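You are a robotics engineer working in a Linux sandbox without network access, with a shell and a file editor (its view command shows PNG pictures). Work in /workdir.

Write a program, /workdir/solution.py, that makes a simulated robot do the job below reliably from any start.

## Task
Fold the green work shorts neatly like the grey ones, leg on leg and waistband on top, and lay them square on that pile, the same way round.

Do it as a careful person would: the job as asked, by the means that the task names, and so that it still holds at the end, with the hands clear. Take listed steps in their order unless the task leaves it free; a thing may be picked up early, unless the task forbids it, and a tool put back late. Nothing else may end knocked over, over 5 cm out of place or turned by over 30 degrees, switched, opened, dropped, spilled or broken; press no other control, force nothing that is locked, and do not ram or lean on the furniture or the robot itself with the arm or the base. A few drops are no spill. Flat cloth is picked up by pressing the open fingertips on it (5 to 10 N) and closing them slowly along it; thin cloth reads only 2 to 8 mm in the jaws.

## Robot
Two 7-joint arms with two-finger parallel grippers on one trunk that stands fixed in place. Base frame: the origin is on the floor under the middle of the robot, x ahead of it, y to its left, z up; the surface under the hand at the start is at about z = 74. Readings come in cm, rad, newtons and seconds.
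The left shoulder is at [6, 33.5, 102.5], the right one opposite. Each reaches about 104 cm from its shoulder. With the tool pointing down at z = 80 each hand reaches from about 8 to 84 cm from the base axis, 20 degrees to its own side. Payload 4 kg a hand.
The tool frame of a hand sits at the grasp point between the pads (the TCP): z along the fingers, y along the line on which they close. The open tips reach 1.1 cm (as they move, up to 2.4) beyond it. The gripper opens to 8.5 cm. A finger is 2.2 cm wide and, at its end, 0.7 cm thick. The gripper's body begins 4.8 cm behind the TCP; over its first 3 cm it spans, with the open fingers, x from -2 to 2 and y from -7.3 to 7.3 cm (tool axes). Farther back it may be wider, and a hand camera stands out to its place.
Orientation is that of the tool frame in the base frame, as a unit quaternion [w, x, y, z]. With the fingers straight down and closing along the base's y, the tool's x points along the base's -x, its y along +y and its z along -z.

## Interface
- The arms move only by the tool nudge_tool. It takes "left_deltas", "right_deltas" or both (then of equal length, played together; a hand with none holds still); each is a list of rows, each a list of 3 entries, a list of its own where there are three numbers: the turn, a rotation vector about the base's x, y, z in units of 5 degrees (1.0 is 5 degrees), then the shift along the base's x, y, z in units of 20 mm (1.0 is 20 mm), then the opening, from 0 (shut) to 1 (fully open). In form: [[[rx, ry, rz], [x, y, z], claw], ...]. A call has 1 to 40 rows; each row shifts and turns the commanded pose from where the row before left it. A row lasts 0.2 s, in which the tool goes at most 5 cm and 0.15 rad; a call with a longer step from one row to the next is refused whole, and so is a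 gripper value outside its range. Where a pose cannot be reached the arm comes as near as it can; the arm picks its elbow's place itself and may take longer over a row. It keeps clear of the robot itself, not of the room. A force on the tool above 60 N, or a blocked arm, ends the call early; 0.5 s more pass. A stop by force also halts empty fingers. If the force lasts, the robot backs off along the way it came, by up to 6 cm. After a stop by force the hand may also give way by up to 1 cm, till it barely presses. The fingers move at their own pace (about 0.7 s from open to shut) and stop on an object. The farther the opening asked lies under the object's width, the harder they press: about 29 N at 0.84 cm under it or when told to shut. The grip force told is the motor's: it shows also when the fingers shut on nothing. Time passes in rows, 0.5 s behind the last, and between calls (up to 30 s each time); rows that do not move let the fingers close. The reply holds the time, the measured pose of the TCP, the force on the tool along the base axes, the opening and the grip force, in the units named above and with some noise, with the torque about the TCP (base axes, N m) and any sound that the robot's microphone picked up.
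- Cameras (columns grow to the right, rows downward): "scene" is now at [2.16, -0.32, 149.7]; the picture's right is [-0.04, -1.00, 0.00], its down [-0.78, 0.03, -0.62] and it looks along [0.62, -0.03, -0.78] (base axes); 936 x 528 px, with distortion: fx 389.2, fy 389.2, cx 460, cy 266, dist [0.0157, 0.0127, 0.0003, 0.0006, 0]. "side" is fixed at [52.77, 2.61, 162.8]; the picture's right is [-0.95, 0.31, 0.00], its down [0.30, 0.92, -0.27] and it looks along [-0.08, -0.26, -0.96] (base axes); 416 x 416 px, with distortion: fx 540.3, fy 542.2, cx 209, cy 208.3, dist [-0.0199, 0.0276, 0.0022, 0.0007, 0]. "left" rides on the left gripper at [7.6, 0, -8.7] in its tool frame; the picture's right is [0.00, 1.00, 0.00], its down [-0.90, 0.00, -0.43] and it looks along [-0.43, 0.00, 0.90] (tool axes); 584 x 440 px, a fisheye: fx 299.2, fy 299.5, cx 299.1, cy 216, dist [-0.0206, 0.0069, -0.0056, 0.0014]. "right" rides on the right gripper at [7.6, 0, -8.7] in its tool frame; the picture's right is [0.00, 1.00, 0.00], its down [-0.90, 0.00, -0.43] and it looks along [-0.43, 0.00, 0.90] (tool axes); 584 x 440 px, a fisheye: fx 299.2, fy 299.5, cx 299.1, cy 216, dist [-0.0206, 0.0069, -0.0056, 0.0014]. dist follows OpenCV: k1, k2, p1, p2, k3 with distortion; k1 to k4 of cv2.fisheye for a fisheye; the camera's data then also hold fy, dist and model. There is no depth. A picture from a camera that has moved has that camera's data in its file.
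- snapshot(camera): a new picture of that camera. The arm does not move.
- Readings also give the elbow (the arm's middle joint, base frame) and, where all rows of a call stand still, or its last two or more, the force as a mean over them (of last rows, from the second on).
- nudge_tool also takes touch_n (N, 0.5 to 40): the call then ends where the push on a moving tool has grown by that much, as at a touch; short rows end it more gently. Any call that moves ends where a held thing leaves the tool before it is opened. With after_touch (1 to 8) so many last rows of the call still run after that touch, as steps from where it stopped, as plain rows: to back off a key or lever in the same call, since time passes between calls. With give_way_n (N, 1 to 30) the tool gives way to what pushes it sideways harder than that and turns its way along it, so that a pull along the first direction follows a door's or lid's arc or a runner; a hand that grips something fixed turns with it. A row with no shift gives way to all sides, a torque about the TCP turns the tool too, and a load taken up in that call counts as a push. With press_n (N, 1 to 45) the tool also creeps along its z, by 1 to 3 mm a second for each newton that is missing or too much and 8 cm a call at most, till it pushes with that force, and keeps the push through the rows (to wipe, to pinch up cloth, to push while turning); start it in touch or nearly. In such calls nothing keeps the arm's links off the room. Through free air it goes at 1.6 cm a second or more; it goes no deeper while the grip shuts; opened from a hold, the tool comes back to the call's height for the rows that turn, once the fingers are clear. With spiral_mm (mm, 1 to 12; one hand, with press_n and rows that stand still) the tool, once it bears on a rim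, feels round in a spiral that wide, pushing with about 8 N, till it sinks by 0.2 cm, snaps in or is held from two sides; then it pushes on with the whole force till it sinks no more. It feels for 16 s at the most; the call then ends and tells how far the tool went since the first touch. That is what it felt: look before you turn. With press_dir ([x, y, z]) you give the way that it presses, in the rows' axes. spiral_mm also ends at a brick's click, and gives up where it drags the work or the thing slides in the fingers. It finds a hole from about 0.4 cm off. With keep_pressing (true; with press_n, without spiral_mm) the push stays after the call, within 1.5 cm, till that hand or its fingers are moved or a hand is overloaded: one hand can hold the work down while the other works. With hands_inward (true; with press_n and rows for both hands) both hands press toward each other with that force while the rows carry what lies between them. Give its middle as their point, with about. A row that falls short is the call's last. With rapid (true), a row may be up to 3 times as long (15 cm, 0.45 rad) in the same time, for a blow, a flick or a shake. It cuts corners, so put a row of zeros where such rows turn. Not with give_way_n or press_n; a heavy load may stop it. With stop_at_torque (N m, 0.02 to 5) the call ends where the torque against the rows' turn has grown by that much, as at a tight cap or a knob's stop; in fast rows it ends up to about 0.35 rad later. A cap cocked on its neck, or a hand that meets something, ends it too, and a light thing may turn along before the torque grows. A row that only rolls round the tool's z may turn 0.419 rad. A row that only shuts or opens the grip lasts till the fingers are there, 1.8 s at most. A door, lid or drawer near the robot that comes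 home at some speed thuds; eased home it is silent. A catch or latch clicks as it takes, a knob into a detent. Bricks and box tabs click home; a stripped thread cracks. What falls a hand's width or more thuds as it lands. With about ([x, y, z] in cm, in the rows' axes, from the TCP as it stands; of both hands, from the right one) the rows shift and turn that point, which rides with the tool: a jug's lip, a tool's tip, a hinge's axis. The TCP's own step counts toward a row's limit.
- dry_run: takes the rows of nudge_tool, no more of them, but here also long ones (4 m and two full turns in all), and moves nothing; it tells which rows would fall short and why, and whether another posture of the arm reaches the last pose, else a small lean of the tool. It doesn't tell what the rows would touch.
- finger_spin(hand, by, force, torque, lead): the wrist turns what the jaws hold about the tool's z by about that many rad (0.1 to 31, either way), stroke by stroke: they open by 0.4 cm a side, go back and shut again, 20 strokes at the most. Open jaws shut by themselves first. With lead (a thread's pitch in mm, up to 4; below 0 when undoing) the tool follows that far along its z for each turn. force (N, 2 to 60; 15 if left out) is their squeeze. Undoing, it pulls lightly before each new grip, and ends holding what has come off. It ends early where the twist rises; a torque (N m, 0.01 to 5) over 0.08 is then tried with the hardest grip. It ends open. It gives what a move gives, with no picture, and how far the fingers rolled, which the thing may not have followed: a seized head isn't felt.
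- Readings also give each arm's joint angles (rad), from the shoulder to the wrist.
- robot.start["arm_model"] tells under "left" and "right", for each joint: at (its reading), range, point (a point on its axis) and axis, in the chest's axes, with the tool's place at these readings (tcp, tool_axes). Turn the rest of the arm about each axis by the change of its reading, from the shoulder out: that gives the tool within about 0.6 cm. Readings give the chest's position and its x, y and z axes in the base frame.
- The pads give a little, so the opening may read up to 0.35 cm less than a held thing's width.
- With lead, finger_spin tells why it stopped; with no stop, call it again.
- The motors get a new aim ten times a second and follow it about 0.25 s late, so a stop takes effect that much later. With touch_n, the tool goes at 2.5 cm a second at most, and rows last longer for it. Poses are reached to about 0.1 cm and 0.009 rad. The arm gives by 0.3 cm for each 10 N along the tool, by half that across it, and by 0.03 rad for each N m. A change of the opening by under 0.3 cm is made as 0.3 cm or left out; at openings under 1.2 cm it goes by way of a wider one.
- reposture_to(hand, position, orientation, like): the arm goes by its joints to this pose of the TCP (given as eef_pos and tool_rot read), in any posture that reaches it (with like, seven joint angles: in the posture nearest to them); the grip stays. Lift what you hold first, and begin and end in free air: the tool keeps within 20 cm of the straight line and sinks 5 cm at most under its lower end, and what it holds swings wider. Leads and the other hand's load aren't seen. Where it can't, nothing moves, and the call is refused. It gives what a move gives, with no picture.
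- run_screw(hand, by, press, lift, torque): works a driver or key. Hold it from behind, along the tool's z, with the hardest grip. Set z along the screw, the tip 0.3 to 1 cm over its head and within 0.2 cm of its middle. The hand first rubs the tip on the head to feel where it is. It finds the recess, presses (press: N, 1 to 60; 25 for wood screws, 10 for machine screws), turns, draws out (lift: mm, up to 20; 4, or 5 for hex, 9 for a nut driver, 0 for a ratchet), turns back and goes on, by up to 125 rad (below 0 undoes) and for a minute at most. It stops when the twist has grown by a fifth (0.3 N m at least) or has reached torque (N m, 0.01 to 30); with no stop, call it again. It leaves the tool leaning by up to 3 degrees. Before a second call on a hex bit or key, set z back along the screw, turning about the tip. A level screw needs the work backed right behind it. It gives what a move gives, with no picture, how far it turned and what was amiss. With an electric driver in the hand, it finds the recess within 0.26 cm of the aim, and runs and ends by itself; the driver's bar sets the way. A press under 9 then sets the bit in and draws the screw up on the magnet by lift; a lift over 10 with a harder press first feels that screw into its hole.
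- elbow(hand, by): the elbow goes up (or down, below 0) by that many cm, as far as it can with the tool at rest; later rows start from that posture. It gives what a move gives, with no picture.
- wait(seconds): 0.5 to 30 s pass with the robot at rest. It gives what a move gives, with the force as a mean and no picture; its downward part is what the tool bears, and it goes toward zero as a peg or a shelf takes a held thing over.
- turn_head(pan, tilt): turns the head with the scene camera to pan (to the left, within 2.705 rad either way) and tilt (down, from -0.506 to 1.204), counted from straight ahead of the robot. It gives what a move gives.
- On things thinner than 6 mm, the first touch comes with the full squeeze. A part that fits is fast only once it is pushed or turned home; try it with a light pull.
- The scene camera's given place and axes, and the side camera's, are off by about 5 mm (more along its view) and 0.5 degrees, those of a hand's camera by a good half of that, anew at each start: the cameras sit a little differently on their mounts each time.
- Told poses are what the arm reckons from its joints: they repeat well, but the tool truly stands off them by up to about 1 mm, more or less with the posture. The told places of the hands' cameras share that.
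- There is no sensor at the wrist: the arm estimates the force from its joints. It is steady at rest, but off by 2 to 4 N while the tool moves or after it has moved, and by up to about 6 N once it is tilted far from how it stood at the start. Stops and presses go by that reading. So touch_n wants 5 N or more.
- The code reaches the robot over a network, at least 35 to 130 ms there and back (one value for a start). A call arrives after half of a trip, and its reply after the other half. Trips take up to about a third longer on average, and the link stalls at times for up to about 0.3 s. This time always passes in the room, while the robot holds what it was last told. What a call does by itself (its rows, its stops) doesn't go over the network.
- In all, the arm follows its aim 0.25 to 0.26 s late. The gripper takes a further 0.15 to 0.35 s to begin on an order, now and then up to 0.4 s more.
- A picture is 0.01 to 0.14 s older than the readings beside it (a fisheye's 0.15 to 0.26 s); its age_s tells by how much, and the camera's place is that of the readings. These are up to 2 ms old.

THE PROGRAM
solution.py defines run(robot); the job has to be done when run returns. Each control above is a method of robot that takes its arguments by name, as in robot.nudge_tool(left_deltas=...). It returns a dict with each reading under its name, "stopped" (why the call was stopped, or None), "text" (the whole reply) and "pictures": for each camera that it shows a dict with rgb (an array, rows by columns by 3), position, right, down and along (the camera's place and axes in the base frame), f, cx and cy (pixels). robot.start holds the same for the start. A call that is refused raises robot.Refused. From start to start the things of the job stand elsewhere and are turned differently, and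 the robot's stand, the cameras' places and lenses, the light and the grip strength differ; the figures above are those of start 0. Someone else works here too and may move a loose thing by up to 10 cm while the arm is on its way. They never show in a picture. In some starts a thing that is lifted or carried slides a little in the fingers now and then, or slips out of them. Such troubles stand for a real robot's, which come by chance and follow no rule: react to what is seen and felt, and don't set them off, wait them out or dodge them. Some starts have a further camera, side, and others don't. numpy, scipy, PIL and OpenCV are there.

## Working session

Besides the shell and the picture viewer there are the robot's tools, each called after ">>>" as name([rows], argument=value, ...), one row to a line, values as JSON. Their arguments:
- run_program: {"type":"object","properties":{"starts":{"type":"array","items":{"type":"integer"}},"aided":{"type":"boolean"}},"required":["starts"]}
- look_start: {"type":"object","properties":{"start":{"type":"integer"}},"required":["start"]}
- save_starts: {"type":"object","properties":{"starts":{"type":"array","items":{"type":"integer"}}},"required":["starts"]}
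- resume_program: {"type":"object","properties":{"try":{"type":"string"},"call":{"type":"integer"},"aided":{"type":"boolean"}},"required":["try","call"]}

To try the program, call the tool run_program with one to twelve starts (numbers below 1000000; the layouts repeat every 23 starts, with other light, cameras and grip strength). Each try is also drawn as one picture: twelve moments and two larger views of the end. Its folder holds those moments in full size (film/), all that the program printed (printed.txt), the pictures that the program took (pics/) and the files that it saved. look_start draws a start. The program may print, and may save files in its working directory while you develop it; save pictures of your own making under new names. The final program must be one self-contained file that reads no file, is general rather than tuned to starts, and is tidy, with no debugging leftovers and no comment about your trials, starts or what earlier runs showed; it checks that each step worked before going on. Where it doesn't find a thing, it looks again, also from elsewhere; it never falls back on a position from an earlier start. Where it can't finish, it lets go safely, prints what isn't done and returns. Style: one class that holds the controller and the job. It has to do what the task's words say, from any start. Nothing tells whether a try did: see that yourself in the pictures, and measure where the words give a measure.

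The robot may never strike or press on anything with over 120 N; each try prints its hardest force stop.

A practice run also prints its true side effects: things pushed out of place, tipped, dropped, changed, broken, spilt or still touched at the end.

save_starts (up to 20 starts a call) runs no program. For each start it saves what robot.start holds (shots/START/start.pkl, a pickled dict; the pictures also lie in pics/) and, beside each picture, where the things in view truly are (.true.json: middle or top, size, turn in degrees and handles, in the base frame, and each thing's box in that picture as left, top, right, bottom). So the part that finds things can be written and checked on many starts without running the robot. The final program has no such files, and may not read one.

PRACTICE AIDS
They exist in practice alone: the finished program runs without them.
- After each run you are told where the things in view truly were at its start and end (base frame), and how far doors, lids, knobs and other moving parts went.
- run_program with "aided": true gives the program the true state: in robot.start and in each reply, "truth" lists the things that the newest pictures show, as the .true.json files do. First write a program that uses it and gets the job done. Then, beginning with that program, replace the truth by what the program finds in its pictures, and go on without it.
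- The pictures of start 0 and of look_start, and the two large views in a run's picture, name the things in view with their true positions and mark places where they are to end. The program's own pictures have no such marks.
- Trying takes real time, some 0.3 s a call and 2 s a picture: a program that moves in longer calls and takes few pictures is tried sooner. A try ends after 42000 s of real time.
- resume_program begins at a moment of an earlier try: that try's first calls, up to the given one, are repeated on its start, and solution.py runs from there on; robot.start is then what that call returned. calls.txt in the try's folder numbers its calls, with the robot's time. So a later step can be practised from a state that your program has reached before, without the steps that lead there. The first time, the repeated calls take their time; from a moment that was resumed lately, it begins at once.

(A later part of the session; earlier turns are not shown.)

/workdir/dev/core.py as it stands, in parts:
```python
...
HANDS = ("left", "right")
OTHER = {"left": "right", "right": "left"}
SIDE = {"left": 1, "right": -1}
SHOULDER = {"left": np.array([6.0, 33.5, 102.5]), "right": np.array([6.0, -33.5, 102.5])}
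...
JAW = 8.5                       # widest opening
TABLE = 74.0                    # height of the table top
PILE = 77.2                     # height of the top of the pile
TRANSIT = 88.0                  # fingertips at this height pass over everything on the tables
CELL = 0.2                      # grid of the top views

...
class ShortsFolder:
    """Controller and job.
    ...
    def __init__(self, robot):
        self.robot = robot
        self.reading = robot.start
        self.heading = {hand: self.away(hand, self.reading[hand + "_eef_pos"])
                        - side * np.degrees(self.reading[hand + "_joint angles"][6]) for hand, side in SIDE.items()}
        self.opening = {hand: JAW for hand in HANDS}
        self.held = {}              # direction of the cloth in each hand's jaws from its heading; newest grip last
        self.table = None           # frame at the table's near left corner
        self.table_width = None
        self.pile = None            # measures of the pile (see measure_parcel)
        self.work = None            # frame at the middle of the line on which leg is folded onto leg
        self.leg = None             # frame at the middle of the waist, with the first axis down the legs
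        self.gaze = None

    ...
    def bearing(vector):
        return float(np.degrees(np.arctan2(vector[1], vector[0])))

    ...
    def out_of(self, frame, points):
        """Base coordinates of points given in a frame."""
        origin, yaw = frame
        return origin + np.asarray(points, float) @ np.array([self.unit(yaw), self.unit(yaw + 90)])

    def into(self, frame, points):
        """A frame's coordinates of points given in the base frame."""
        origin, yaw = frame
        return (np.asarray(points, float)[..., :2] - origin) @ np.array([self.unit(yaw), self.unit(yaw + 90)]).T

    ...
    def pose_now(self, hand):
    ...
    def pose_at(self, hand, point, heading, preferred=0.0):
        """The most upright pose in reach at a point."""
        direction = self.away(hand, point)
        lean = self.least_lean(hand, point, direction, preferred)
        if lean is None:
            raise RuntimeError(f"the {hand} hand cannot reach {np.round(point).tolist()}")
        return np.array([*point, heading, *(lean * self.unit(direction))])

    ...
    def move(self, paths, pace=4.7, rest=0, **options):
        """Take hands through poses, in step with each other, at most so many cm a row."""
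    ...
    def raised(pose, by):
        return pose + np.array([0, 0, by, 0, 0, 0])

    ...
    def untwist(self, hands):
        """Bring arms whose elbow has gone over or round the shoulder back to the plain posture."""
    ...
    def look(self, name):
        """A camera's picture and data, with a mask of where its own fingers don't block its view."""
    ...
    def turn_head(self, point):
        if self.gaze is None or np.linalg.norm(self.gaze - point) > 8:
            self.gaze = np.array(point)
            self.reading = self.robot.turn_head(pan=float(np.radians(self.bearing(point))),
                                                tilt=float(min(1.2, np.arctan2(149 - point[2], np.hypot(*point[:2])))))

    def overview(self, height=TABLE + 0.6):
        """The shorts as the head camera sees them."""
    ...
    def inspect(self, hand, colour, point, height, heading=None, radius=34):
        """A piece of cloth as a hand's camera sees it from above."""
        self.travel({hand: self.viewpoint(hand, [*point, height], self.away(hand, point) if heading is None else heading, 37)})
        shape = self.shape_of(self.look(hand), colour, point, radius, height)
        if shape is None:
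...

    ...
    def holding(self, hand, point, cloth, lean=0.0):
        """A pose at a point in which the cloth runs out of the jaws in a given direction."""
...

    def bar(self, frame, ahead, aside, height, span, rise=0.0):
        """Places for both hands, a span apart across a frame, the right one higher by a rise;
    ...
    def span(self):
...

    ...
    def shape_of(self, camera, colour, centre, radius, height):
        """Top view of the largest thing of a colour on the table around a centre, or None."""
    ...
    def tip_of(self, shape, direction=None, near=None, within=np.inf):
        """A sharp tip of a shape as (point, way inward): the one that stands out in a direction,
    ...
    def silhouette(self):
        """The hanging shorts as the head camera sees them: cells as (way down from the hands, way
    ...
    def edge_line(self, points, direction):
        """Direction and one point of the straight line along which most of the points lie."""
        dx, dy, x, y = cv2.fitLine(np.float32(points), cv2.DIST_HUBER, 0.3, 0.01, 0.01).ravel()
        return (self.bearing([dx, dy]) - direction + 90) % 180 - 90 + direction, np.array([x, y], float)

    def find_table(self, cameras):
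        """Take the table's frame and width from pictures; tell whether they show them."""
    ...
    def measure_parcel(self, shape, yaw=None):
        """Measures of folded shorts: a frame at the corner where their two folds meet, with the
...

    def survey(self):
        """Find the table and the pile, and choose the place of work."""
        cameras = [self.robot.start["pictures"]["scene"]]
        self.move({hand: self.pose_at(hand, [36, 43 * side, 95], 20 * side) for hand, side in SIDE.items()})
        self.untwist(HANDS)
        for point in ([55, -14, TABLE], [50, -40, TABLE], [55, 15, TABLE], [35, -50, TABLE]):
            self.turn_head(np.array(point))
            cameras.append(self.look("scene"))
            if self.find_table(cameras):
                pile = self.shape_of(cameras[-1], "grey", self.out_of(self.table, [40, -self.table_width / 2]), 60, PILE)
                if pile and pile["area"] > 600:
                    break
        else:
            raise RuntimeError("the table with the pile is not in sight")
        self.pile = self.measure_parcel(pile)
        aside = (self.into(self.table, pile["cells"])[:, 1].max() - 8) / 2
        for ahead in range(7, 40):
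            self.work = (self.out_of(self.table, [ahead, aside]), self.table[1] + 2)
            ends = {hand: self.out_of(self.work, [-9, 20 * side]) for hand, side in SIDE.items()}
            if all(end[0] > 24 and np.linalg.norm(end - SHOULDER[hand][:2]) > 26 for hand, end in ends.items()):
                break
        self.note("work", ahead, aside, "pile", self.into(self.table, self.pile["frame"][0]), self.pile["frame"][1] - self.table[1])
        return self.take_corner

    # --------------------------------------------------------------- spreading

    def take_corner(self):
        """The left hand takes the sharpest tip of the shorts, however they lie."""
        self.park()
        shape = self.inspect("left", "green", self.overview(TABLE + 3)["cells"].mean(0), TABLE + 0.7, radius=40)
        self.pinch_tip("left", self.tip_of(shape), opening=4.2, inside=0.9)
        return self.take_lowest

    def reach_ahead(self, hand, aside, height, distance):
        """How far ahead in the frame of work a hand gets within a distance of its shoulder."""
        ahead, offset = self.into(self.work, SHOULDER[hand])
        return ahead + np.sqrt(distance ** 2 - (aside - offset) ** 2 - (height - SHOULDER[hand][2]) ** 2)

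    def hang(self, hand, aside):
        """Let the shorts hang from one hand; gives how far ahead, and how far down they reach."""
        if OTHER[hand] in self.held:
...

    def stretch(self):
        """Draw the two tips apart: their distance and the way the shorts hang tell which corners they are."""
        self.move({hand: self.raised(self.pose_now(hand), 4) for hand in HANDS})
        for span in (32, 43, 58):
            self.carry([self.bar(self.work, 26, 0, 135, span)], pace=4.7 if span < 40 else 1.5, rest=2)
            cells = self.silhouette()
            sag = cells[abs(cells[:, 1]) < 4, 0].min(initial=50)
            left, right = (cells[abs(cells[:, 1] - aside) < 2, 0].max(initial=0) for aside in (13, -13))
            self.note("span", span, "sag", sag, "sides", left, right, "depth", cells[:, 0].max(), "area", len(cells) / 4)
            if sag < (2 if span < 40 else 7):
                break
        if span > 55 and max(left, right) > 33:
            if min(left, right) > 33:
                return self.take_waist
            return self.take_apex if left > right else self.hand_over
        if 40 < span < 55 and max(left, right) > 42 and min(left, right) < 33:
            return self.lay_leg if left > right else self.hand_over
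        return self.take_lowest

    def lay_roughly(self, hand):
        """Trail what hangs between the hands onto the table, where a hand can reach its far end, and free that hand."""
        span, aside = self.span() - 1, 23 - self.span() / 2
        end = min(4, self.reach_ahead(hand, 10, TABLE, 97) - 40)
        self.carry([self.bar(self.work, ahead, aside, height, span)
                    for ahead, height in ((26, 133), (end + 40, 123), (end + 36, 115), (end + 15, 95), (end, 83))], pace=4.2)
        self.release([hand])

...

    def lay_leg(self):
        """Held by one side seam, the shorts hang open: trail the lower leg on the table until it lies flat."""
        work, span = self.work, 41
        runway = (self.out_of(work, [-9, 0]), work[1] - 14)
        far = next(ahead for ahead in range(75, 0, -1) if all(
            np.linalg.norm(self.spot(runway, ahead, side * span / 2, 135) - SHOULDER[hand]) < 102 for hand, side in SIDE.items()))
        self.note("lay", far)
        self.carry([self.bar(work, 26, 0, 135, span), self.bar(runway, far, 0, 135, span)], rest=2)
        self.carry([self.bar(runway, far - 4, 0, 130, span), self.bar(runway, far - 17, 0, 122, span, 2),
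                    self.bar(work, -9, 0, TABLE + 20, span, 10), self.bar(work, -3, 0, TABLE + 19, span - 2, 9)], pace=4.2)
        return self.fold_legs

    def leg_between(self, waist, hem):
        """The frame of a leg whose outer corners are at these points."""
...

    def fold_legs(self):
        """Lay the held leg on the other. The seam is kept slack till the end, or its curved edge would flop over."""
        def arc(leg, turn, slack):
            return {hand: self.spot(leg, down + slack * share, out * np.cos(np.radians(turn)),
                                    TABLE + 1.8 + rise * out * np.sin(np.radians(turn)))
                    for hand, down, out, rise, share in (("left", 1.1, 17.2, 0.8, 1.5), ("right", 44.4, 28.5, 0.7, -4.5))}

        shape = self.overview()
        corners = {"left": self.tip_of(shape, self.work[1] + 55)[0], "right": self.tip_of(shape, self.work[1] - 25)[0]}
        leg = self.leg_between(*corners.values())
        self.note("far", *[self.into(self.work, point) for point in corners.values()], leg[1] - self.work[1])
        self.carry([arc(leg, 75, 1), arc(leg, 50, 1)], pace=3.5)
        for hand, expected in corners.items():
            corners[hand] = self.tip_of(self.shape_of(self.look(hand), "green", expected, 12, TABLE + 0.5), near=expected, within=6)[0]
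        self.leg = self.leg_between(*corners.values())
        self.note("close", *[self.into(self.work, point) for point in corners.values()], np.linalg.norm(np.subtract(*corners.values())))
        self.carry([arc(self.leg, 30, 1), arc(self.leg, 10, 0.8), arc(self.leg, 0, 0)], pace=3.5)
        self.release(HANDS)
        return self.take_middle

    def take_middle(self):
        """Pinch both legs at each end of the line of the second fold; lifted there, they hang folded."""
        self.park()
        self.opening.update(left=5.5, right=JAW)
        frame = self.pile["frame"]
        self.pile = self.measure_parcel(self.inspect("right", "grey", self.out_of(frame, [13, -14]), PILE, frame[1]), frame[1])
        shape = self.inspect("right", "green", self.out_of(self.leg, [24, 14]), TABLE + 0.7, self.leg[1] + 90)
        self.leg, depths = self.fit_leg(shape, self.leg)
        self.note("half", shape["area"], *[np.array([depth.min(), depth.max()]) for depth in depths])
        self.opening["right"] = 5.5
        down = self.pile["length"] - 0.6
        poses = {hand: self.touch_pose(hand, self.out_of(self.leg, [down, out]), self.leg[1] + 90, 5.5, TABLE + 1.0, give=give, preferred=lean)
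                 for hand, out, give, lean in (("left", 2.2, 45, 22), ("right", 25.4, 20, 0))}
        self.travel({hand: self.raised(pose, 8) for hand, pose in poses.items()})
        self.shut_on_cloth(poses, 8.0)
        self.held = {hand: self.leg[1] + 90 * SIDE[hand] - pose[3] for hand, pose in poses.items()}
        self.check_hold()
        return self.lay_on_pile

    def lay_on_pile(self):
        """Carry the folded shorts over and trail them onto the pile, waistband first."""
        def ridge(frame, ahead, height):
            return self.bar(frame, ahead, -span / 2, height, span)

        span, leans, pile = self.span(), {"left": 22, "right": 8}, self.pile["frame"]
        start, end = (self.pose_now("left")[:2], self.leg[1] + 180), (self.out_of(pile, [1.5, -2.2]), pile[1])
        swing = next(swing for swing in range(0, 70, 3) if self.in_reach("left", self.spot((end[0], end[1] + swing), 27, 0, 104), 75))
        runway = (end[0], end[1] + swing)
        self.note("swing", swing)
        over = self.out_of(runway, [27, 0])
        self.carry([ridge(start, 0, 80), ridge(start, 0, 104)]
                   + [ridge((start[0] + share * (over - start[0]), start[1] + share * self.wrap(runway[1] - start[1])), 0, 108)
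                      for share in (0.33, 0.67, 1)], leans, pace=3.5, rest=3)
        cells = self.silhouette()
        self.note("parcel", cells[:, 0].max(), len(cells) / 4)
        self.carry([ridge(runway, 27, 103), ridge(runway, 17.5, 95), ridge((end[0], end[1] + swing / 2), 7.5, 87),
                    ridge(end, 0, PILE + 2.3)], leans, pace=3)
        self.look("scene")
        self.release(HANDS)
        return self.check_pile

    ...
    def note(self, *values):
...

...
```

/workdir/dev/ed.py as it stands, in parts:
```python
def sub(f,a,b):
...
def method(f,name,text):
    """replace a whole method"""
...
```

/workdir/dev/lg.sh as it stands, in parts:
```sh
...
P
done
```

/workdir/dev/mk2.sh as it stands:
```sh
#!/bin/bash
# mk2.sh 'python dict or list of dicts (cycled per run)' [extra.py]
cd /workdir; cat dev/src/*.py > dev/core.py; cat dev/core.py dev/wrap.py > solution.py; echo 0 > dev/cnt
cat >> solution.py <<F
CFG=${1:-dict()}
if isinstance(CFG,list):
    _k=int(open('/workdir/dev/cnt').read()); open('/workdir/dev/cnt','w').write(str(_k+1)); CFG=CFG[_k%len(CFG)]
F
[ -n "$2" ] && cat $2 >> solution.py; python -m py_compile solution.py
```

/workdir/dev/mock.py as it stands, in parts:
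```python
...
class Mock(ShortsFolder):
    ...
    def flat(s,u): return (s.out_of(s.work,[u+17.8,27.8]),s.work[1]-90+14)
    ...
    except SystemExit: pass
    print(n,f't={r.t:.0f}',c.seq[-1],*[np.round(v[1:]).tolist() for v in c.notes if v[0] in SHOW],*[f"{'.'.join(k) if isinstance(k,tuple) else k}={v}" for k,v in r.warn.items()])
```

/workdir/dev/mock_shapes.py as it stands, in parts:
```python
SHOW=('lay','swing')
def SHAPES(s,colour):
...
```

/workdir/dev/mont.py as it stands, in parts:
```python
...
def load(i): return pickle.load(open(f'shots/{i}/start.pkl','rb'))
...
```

View /workdir/out/a.png

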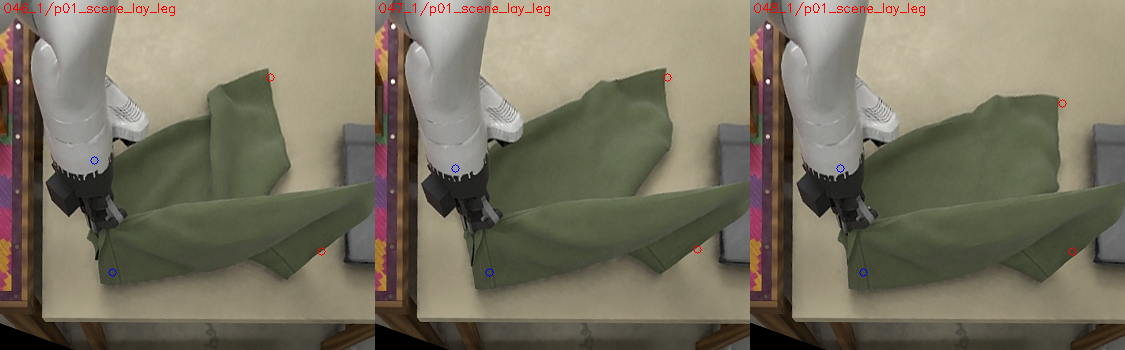

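```bash
cd /workdir; python - <<'E'
import sys; sys.path.insert(0,'dev')
from ed import *
method('m','carry','''
    def carry(self, stations, back=0.0, leans=None, **options):
        """Move what both hands hold through places. The cloth leaves each pair of jaws toward the
        other hand, turned back toward the robot by a given angle."""
        self.move({hand: [self.holding(hand, points[hand], self.bearing(points[OTHER[hand]] - points[hand]) - side * back,
                                       leans[hand] if leans else 0.0) for points in stations]
                   for hand, side in SIDE.items()}, **options)
''')
method('p','survey','''
    def survey(self):
        """Find the table and the pile, and choose the place of work."""
        cameras = [self.robot.start["pictures"]["scene"]]
        self.move({hand: self.pose_at(hand, [36, 43 * side, 95], 20 * side) for hand, side in SIDE.items()})
        self.untwist(HANDS)
        for point in ([55, -14, TABLE], [50, -40, TABLE], [55, 15, TABLE], [35, -50, TABLE]):
            self.turn_head(np.array(point))
            cameras.append(self.look("scene"))
            if self.find_table(cameras):
                middle = self.out_of(self.table, [40, -self.table_width / 2])
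                piles = [self.shape_of(camera, "grey", middle, 60, PILE) for camera in cameras]
                if any(piles):
                    break
        else:
            raise RuntimeError("the table with the pile is not in sight")
        self.measure_pile(max(filter(None, piles), key=lambda pile: pile["area"])["cells"].mean(0))
        self.work = self.choose_work()
        self.note("work", self.into(self.table, self.work[0]), self.work[1] - self.table[1], self.runway(self.work)[1],
                  "pile", self.into(self.table, self.pile["frame"][0]), self.pile["frame"][1] - self.table[1])
        return self.take_corner

    def measure_pile(self, middle):
        """Measure the pile with the right hand's camera, from right above it."""
        self.opening["right"] = JAW
        for _ in range(4):
            shape = self.inspect("right", "grey", middle, PILE, self.table[1])
            expected, middle = middle, shape["cells"].mean(0)
            if np.linalg.norm(middle - expected) < 5:
                self.pile = self.measure_parcel(shape)
                return
        raise RuntimeError("the pile cannot be measured")

    def runway(self, work):
        """The line along which the shorts are trailed onto the table, as a frame at its near end,
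        and its length. It runs at a slant, which draws the hem of the lower leg out sideways."""
        frame, steps = (self.out_of(work, [-9, 0]), work[1] - 28), np.arange(60.0)
        distances = [np.linalg.norm(self.out_of(frame, np.column_stack([steps, np.full_like(steps, side * SEAM / 2)]))
                                    - SHOULDER[hand][:2], axis=1) for hand, side in SIDE.items()]
        return frame, steps[np.max(distances, axis=0) < 97].max(initial=0)

    def choose_work(self):
        """The frame in which the spread shorts are on the free table and best within reach."""
        pile = self.into(self.table, self.pile["frame"][0])[1]

        def score(work):
            ends = {hand: self.out_of(work, [-9, 21 * side]) for hand, side in SIDE.items()}
            waist, hem = (self.into(self.table, self.out_of(work, points)) for points in ([[0, 23], [18, 23]], [[0, -23], [30, -25]]))
            margins = [waist[0, 0] - 5, hem[0, 0] - 5, *(-6 - waist[:, 1]), *(hem[:, 1] - pile), (self.runway(work)[1] - 46) / 3,
                       *((end[0] - 20) / 2 for end in ends.values()),
                       *((np.linalg.norm(end - SHOULDER[hand][:2]) - 22) / 2 for hand, end in ends.items()),
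                       (99 - np.linalg.norm(self.out_of(work, [30, -23]) - SHOULDER["right"][:2])) / 2]
            return -np.exp(-np.array(margins)).sum()

        return max(((self.out_of(self.table, [ahead, pile / 2 + aside]), self.table[1] + turn)
                    for turn in range(0, 21, 2) for ahead in range(6, 24) for aside in range(-8, 1)), key=score)
''')
sub('h','CELL = 0.2 ','SEAM = 44.0                     # span of hands that hold a side seam straight\nCELL = 0.2 ')
method('p','stretch','''
    def stretch(self):
        """Draw the two tips apart: their distance and the way the shorts hang tell which corners they are."""
        self.move({hand: self.raised(self.pose_now(hand), 4) for hand in HANDS})
        self.carry([self.bar(self.work, 26, 0, 135, span) for span in (34, SEAM - 1)], pace=[4.7, 1.5], rest=2)
        sag, left, right = self.drape()
        if sag < 4.5:
            if max(left, right) > 42 and min(left, right) < 33:
                return self.lay_leg if left > right else self.hand_over
            return self.take_lowest
        self.carry([self.bar(self.work, 26, 0, 135, 56)], pace=1.5, rest=2)
        _, left, right = self.drape()
        if min(left, right) > 33:
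            return self.take_waist
        if max(left, right) > 33:
            return self.take_apex if left > right else self.hand_over
        return self.take_lowest

    def drape(self):
        """How far the cloth sags between the hands, and how far it hangs down left and right of the middle."""
        cells = self.silhouette()
        depths = [cells[abs(cells[:, 1]) < 4, 0].min(initial=50)]
        depths += [cells[abs(cells[:, 1] - aside) < 2, 0].max(initial=0) for aside in (13, -13)]
        self.note("drape", self.span(), *depths, len(cells) / 4)
        return depths
''')
method('f','lay_leg','''
    def lay_leg(self):
        """Held by one side seam, the shorts hang open: trail the lower leg on the table until it lies flat.
        Raising the hem first makes the waistband hang straight."""
        work, (runway, far) = self.work, self.runway(self.work)
        self.carry([self.bar(work, 26, 0, 137, SEAM, 15)], back=80, rest=2)
        self.drape()
        self.carry([self.bar(runway, far, 0, 135, SEAM, 2)], back=80, rest=2)
        self.carry([self.bar(runway, far - 4, 0, 129, SEAM), self.bar(runway, 0.7 * far, 0, 121, SEAM),
                    self.bar((self.out_of(runway, [18, 2]), work[1] - 18), 0, 0, 106, SEAM, 4),
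                    self.bar(work, -9, 0, TABLE + 20, SEAM, 10)], back=80, pace=4.2)
        return self.fold_legs
''')
sub('f','''        shape = self.overview()
        corners = {"left": self.tip_of(shape, self.work[1] + 55)[0], "right": self.tip_of(shape, self.work[1] - 25)[0]}
        leg = self.leg_between(*corners.values())
        self.note("far", *[self.into(self.work, point) for point in corners.values()], leg[1] - self.work[1])
        self.carry([arc(leg, 75, 1), arc(leg, 50, 1)], pace=3.5)
''','''        corners = dict(zip(HANDS, self.out_of(self.work, [[16, 23], [29, -21]])))
        leg = self.leg_between(*corners.values())
        self.carry([arc(leg, turn, 1) for turn in (95, 75, 50)], back=65, pace=3.5)
''')
sub('f','near=expected, within=6)','near=expected, within=8)')
sub('f','expected, 12, TABLE + 0.5','expected, 14, TABLE + 0.5')
sub('f','arc(self.leg, 0, 0)], pace=3.5)','arc(self.leg, 0, 0)], back=65, pace=3.5)')
sub('f','''        self.opening.update(left=5.5, right=JAW)
        frame = self.pile["frame"]
        self.pile = self.measure_parcel(self.inspect("right", "grey", self.out_of(frame, [13, -14]), PILE, frame[1]), frame[1])
''','''        self.measure_pile(self.out_of(self.pile["frame"], [12, -13]))
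''')
sub('f','''        self.opening["right"] = 5.5
''','''        self.opening.update(left=5.5, right=5.5)
''')
sub('f','], leans, pace=3.5, rest=3)','], leans=leans, pace=3.5, rest=3)')
sub('f','], leans, pace=3)','], leans=leans, pace=3)')
sub('s','''        dx, dy, x, y = cv2.fitLine(''','''        if len(points) < 10:
            raise RuntimeError("the folded shorts have no straight edge")
        dx, dy, x, y = cv2.fitLine(''')
E
sed -i "s/SHOW=('lay','swing')/SHOW=('work','swing')/" dev/mock_shapes.py; sed -i 's/np.round(v\[1:\]).tolist()/np.round(np.hstack(v[1:4])).astype(int).tolist()/' dev/mock.py
bash dev/mk2.sh "{'try':'043_start1','call':50}"; time python dev/mock.py | sed 's/ [a-z_]*\.[lr]\.far=73//g; s/ [a-z_]*\.[lr]\.steep=8[0-9]//g' | cut -c1-150
cat > /tmp/p.py <<'E'
import sys,pickle,glob; sys.path.insert(0,'dev')
from core import *
T=pickle.load(open('dev/tables.pkl','rb'))
class R: start=pickle.load(open("shots/0/start.pkl","rb"))
s=ShortsFolder(R)
for f in sorted(glob.glob('runs/03[12]_start*/p03*')):
    s.table,s.table_width=T[int(f.split('start')[1].split('/')[0])%23]
    sh=s.shape_of(dict(pickle.load(open(f,'rb')),clear=np.ones((440,584),np.uint8)),'grey',s.out_of(s.table,[23,-74]),34,PILE); m=s.measure_parcel(sh); print(round(m['frame'][1]-s.table[1]),round(sh['area']),round(m['length'],1),end=' | ')
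E
python /tmp/p.py
```

```text
0 t=113 check_pile [12, -34, 6, 53] [0]
1 t=114 check_pile [15, -35, 12, 54] [0]
2 t=116 check_pile [20, -36, 20, 52] [3]
3 t=112 check_pile [12, -34, 6, 56] [0] take_lowest.r.far=74
4 t=111 check_pile [23, -34, 6, 58] [0]
5 t=111 check_pile [7, -32, 0, 51] [0] stretch.l.steep=94
6 t=111 check_pile [9, -33, 2, 51] [0]
7 t=113 check_pile [12, -34, 6, 56] [0]
8 t=22 take_lowest [13, -34, 20, 43] FAIL take_lowest=the left hand cannot reach [73.0, -46.0, 146.0]
9 t=113 check_pile [13, -34, 6, 58] [0]
10 t=115 check_pile [11, -34, 6, 52] [6]
11 t=113 check_pile [21, -34, 6, 57] [0] take_lowest.r.far=74
12 t=112 check_pile [11, -33, 4, 56] [0]
13 t=112 check_pile [19, -34, 6, 57] [0]
14 t=114 check_pile [22, -35, 14, 54] [0]
15 t=111 check_pile [14, -34, 6, 55] [0] take_lowest.r.far=74
16 t=111 check_pile [23, -33, 2, 59] [0] take_lowest.r.far=74
17 t=110 check_pile [13, -34, 6, 53] [0]
18 t=112 check_pile [10, -33, 0, 54] [0] stretch.l.steep=96
19 t=114 check_pile [14, -36, 20, 46] [18]
20 t=113 check_pile [15, -36, 20, 49] [9]
21 t=114 check_pile [14, -35, 18, 47] [9]
22 t=115 check_pile [15, -35, 18, 49] [18] survey.r.steep=103
1 706 26.5 | 0 700 26.3 | -1 695 26.3 | 0 714 26.7 | 1 697 26.3 | 1 674 25.9 | 1 712 26.6 | 0 708 26.5 | 0 706 26.5 | 0 690 26.2 | 0 706 26.6 | 0 708 26.6 | 1 716 26.7 | 0 682 26.0 | 0 713 26.6 | 1 697 26.3 | 0 726 26.9 | /workdir/dev/core.py:630: RuntimeWarning: invalid value encountered in sqrt
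  return ahead + np.sqrt(distance ** 2 - (aside - offset) ** 2 - (height - SHOULDER[hand][2]) ** 2)

real	0m9.244s
user	0m9.250s
sys	0m0.207s
```

```bash
cd /workdir; python - <<'E'
import sys,pickle; sys.path.insert(0,'dev')
from ed import *
sub('h','''        self.work = None            # frame at the middle of the line on which leg is folded onto leg
''','''        self.work = None            # frame on the free part of the table, square to it
        self.crease = None          # frame at the middle of the line on which leg is to be folded onto leg
''')
sub('p','''        self.work = self.choose_work()
        self.note("work", self.into(self.table, self.work[0]), self.work[1] - self.table[1], self.runway(self.work)[1],''','''        self.crease = self.choose_crease()
        ahead, aside = self.into(self.table, self.crease[0])
        self.work = (self.out_of(self.table, [min(ahead, 14), aside]), self.table[1])
        self.note("work", self.into(self.table, self.crease[0]), self.crease[1] - self.table[1], self.runway(self.crease)[1],''')
s=open('dev/src/30_spread.py').read(); a=s.index('    def runway'); b=s.index('    # --------------------------------------------------------------- spreading')
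s=s[:a]+s[a:b].replace('choose_work','choose_crease').replace('work','crease')+s[b:]; open('dev/src/30_spread.py','w').write(s)
sub('f','work, (runway, far) = self.work, self.runway(self.work)','crease, (runway, far) = self.crease, self.runway(self.crease)')
sub('f','self.bar(work, 26, 0, 137','self.bar(self.work, 26, 0, 137')
sub('f','work[1] - 18)','crease[1] - 18)')
sub('f','self.bar(work, -9','self.bar(crease, -9')
sub('f','self.out_of(self.work, [[16','self.out_of(self.crease, [[16')
sub('f','self.into(self.work, point) for','self.into(self.crease, point) for')
E
bash dev/mk2.sh "{'try':'043_start1','call':50}"; python dev/mock.py 2 8 19 5| cut -c1-150; python - <<'E'
import sys,pickle; sys.path.insert(0,'/workdir/dev')
from core import *
class R: start=pickle.load(open("shots/0/start.pkl","rb"))
s=ShortsFolder(R); n,st=pickle.load(open('runs/043_start1/ck50.pkl','rb')); s.__dict__.update(st)
s.pile=dict(frame=(s.out_of(s.table,[10.7,-60]),s.table[1])); st['pile']=s.pile; st['crease']=s.choose_crease(); pickle.dump((n,st),open('runs/043_start1/ck50.pkl','wb'))
E
```

```text
2 t=77 fold_legs [20, -36, 20, 52] FAIL fold_legs=the cloth is not where it was
8 t=115 check_pile [13, -34, 20, 43] [36]
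19 t=113 check_pile [14, -36, 20, 46] [18]
5 t=111 check_pile [7, -32, 0, 51] [0] stretch.l.steep=94
```

>>> resume_program(try="043_start1", call=50, aided=true)

```text
start 1: the program ran to its end; ended at 155 s after 28 calls; force stops 0; side effects: none; picture: runs/049_start1/film.png
truly, at the start (base frame, cm): green shorts middle [58.1, -19.5, 77.3], its own corners (two of the hem, then the upper outer ends) [[53.4, -18.3, 74.1], [53.3, -30.0, 74.1], [64.1, -32.0, 74.4], [67.5, -17.2, 74.3]], the middle of its top edge [59.8, -27.3, 74.1], 19% lying open; notched end middle [45.6, 30.6, 82.5], turned -91.0 degrees; sample box middle [64.1, 30.7, 82.6], turned -91.0 degrees; plain end middle [45.7, 35.4, 82.5], turned -91.0 degrees; folded grey shorts middle [50.2, -59.4, 76.4], turned -90.0 degrees; folded grey shorts middle [48.3, -60.9, 74.8], turned -92.0 degrees
truly, at the end (base frame, cm): green shorts middle [48.5, -56.4, 78.4], its own corners (two of the hem, then the upper outer ends) [[55.3, -67.3, 78.2], [55.5, -72.6, 78.7], [63.7, -62.4, 77.7], [62.8, -59.5, 81.3]], the middle of its top edge [62.2, -43.2, 78.4], 30% lying open; notched end middle [45.6, 30.6, 82.5], turned -91.0 degrees; plain end middle [45.7, 35.4, 82.5], turned -91.0 degrees; folded grey shorts middle [50.2, -59.4, 76.4], turned -90.0 degrees; folded grey shorts middle [48.3, -60.9, 74.8], turned -92.0 degrees; sample box middle [64.1, 30.7, 82.6], turned -91.0 degrees; plywood back middle [47.6, 53.5, 81.1], turned -91.0 degrees
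```

```bash
cd /workdir; dev/lg.sh 049; python dev/top.py 4 0.25 0 72 0 92 $(for f in runs/049_start1/p*.pkl; do echo r:$f; done)
```

```text
#### runs/049_start1
lay_leg 50 t=0: | drape 43.9 0.0 50.0 15.5 1525.2
fold_legs 54 t=102: | close [13.7,22.9] [28.2,-22.0] 47.2
take_middle 59 t=109: | half 1098.6 [-0.3,1.1] [-0.6,-0.2] [-0.0,0.4] [-0.9,0.1] [-1.0,0.8] [-0.2,0.2] [-2.4,0.7] [-2.0,1.3] [-1.8,0.4] g=1.09/0.41
lay_on_pile 68 t=130: | swing 0 | parcel 24.0 612.8
check_pile 74 t=145: | final [-1.6,-1.0] 4.9 27.4 29.3 1.0
   END
```

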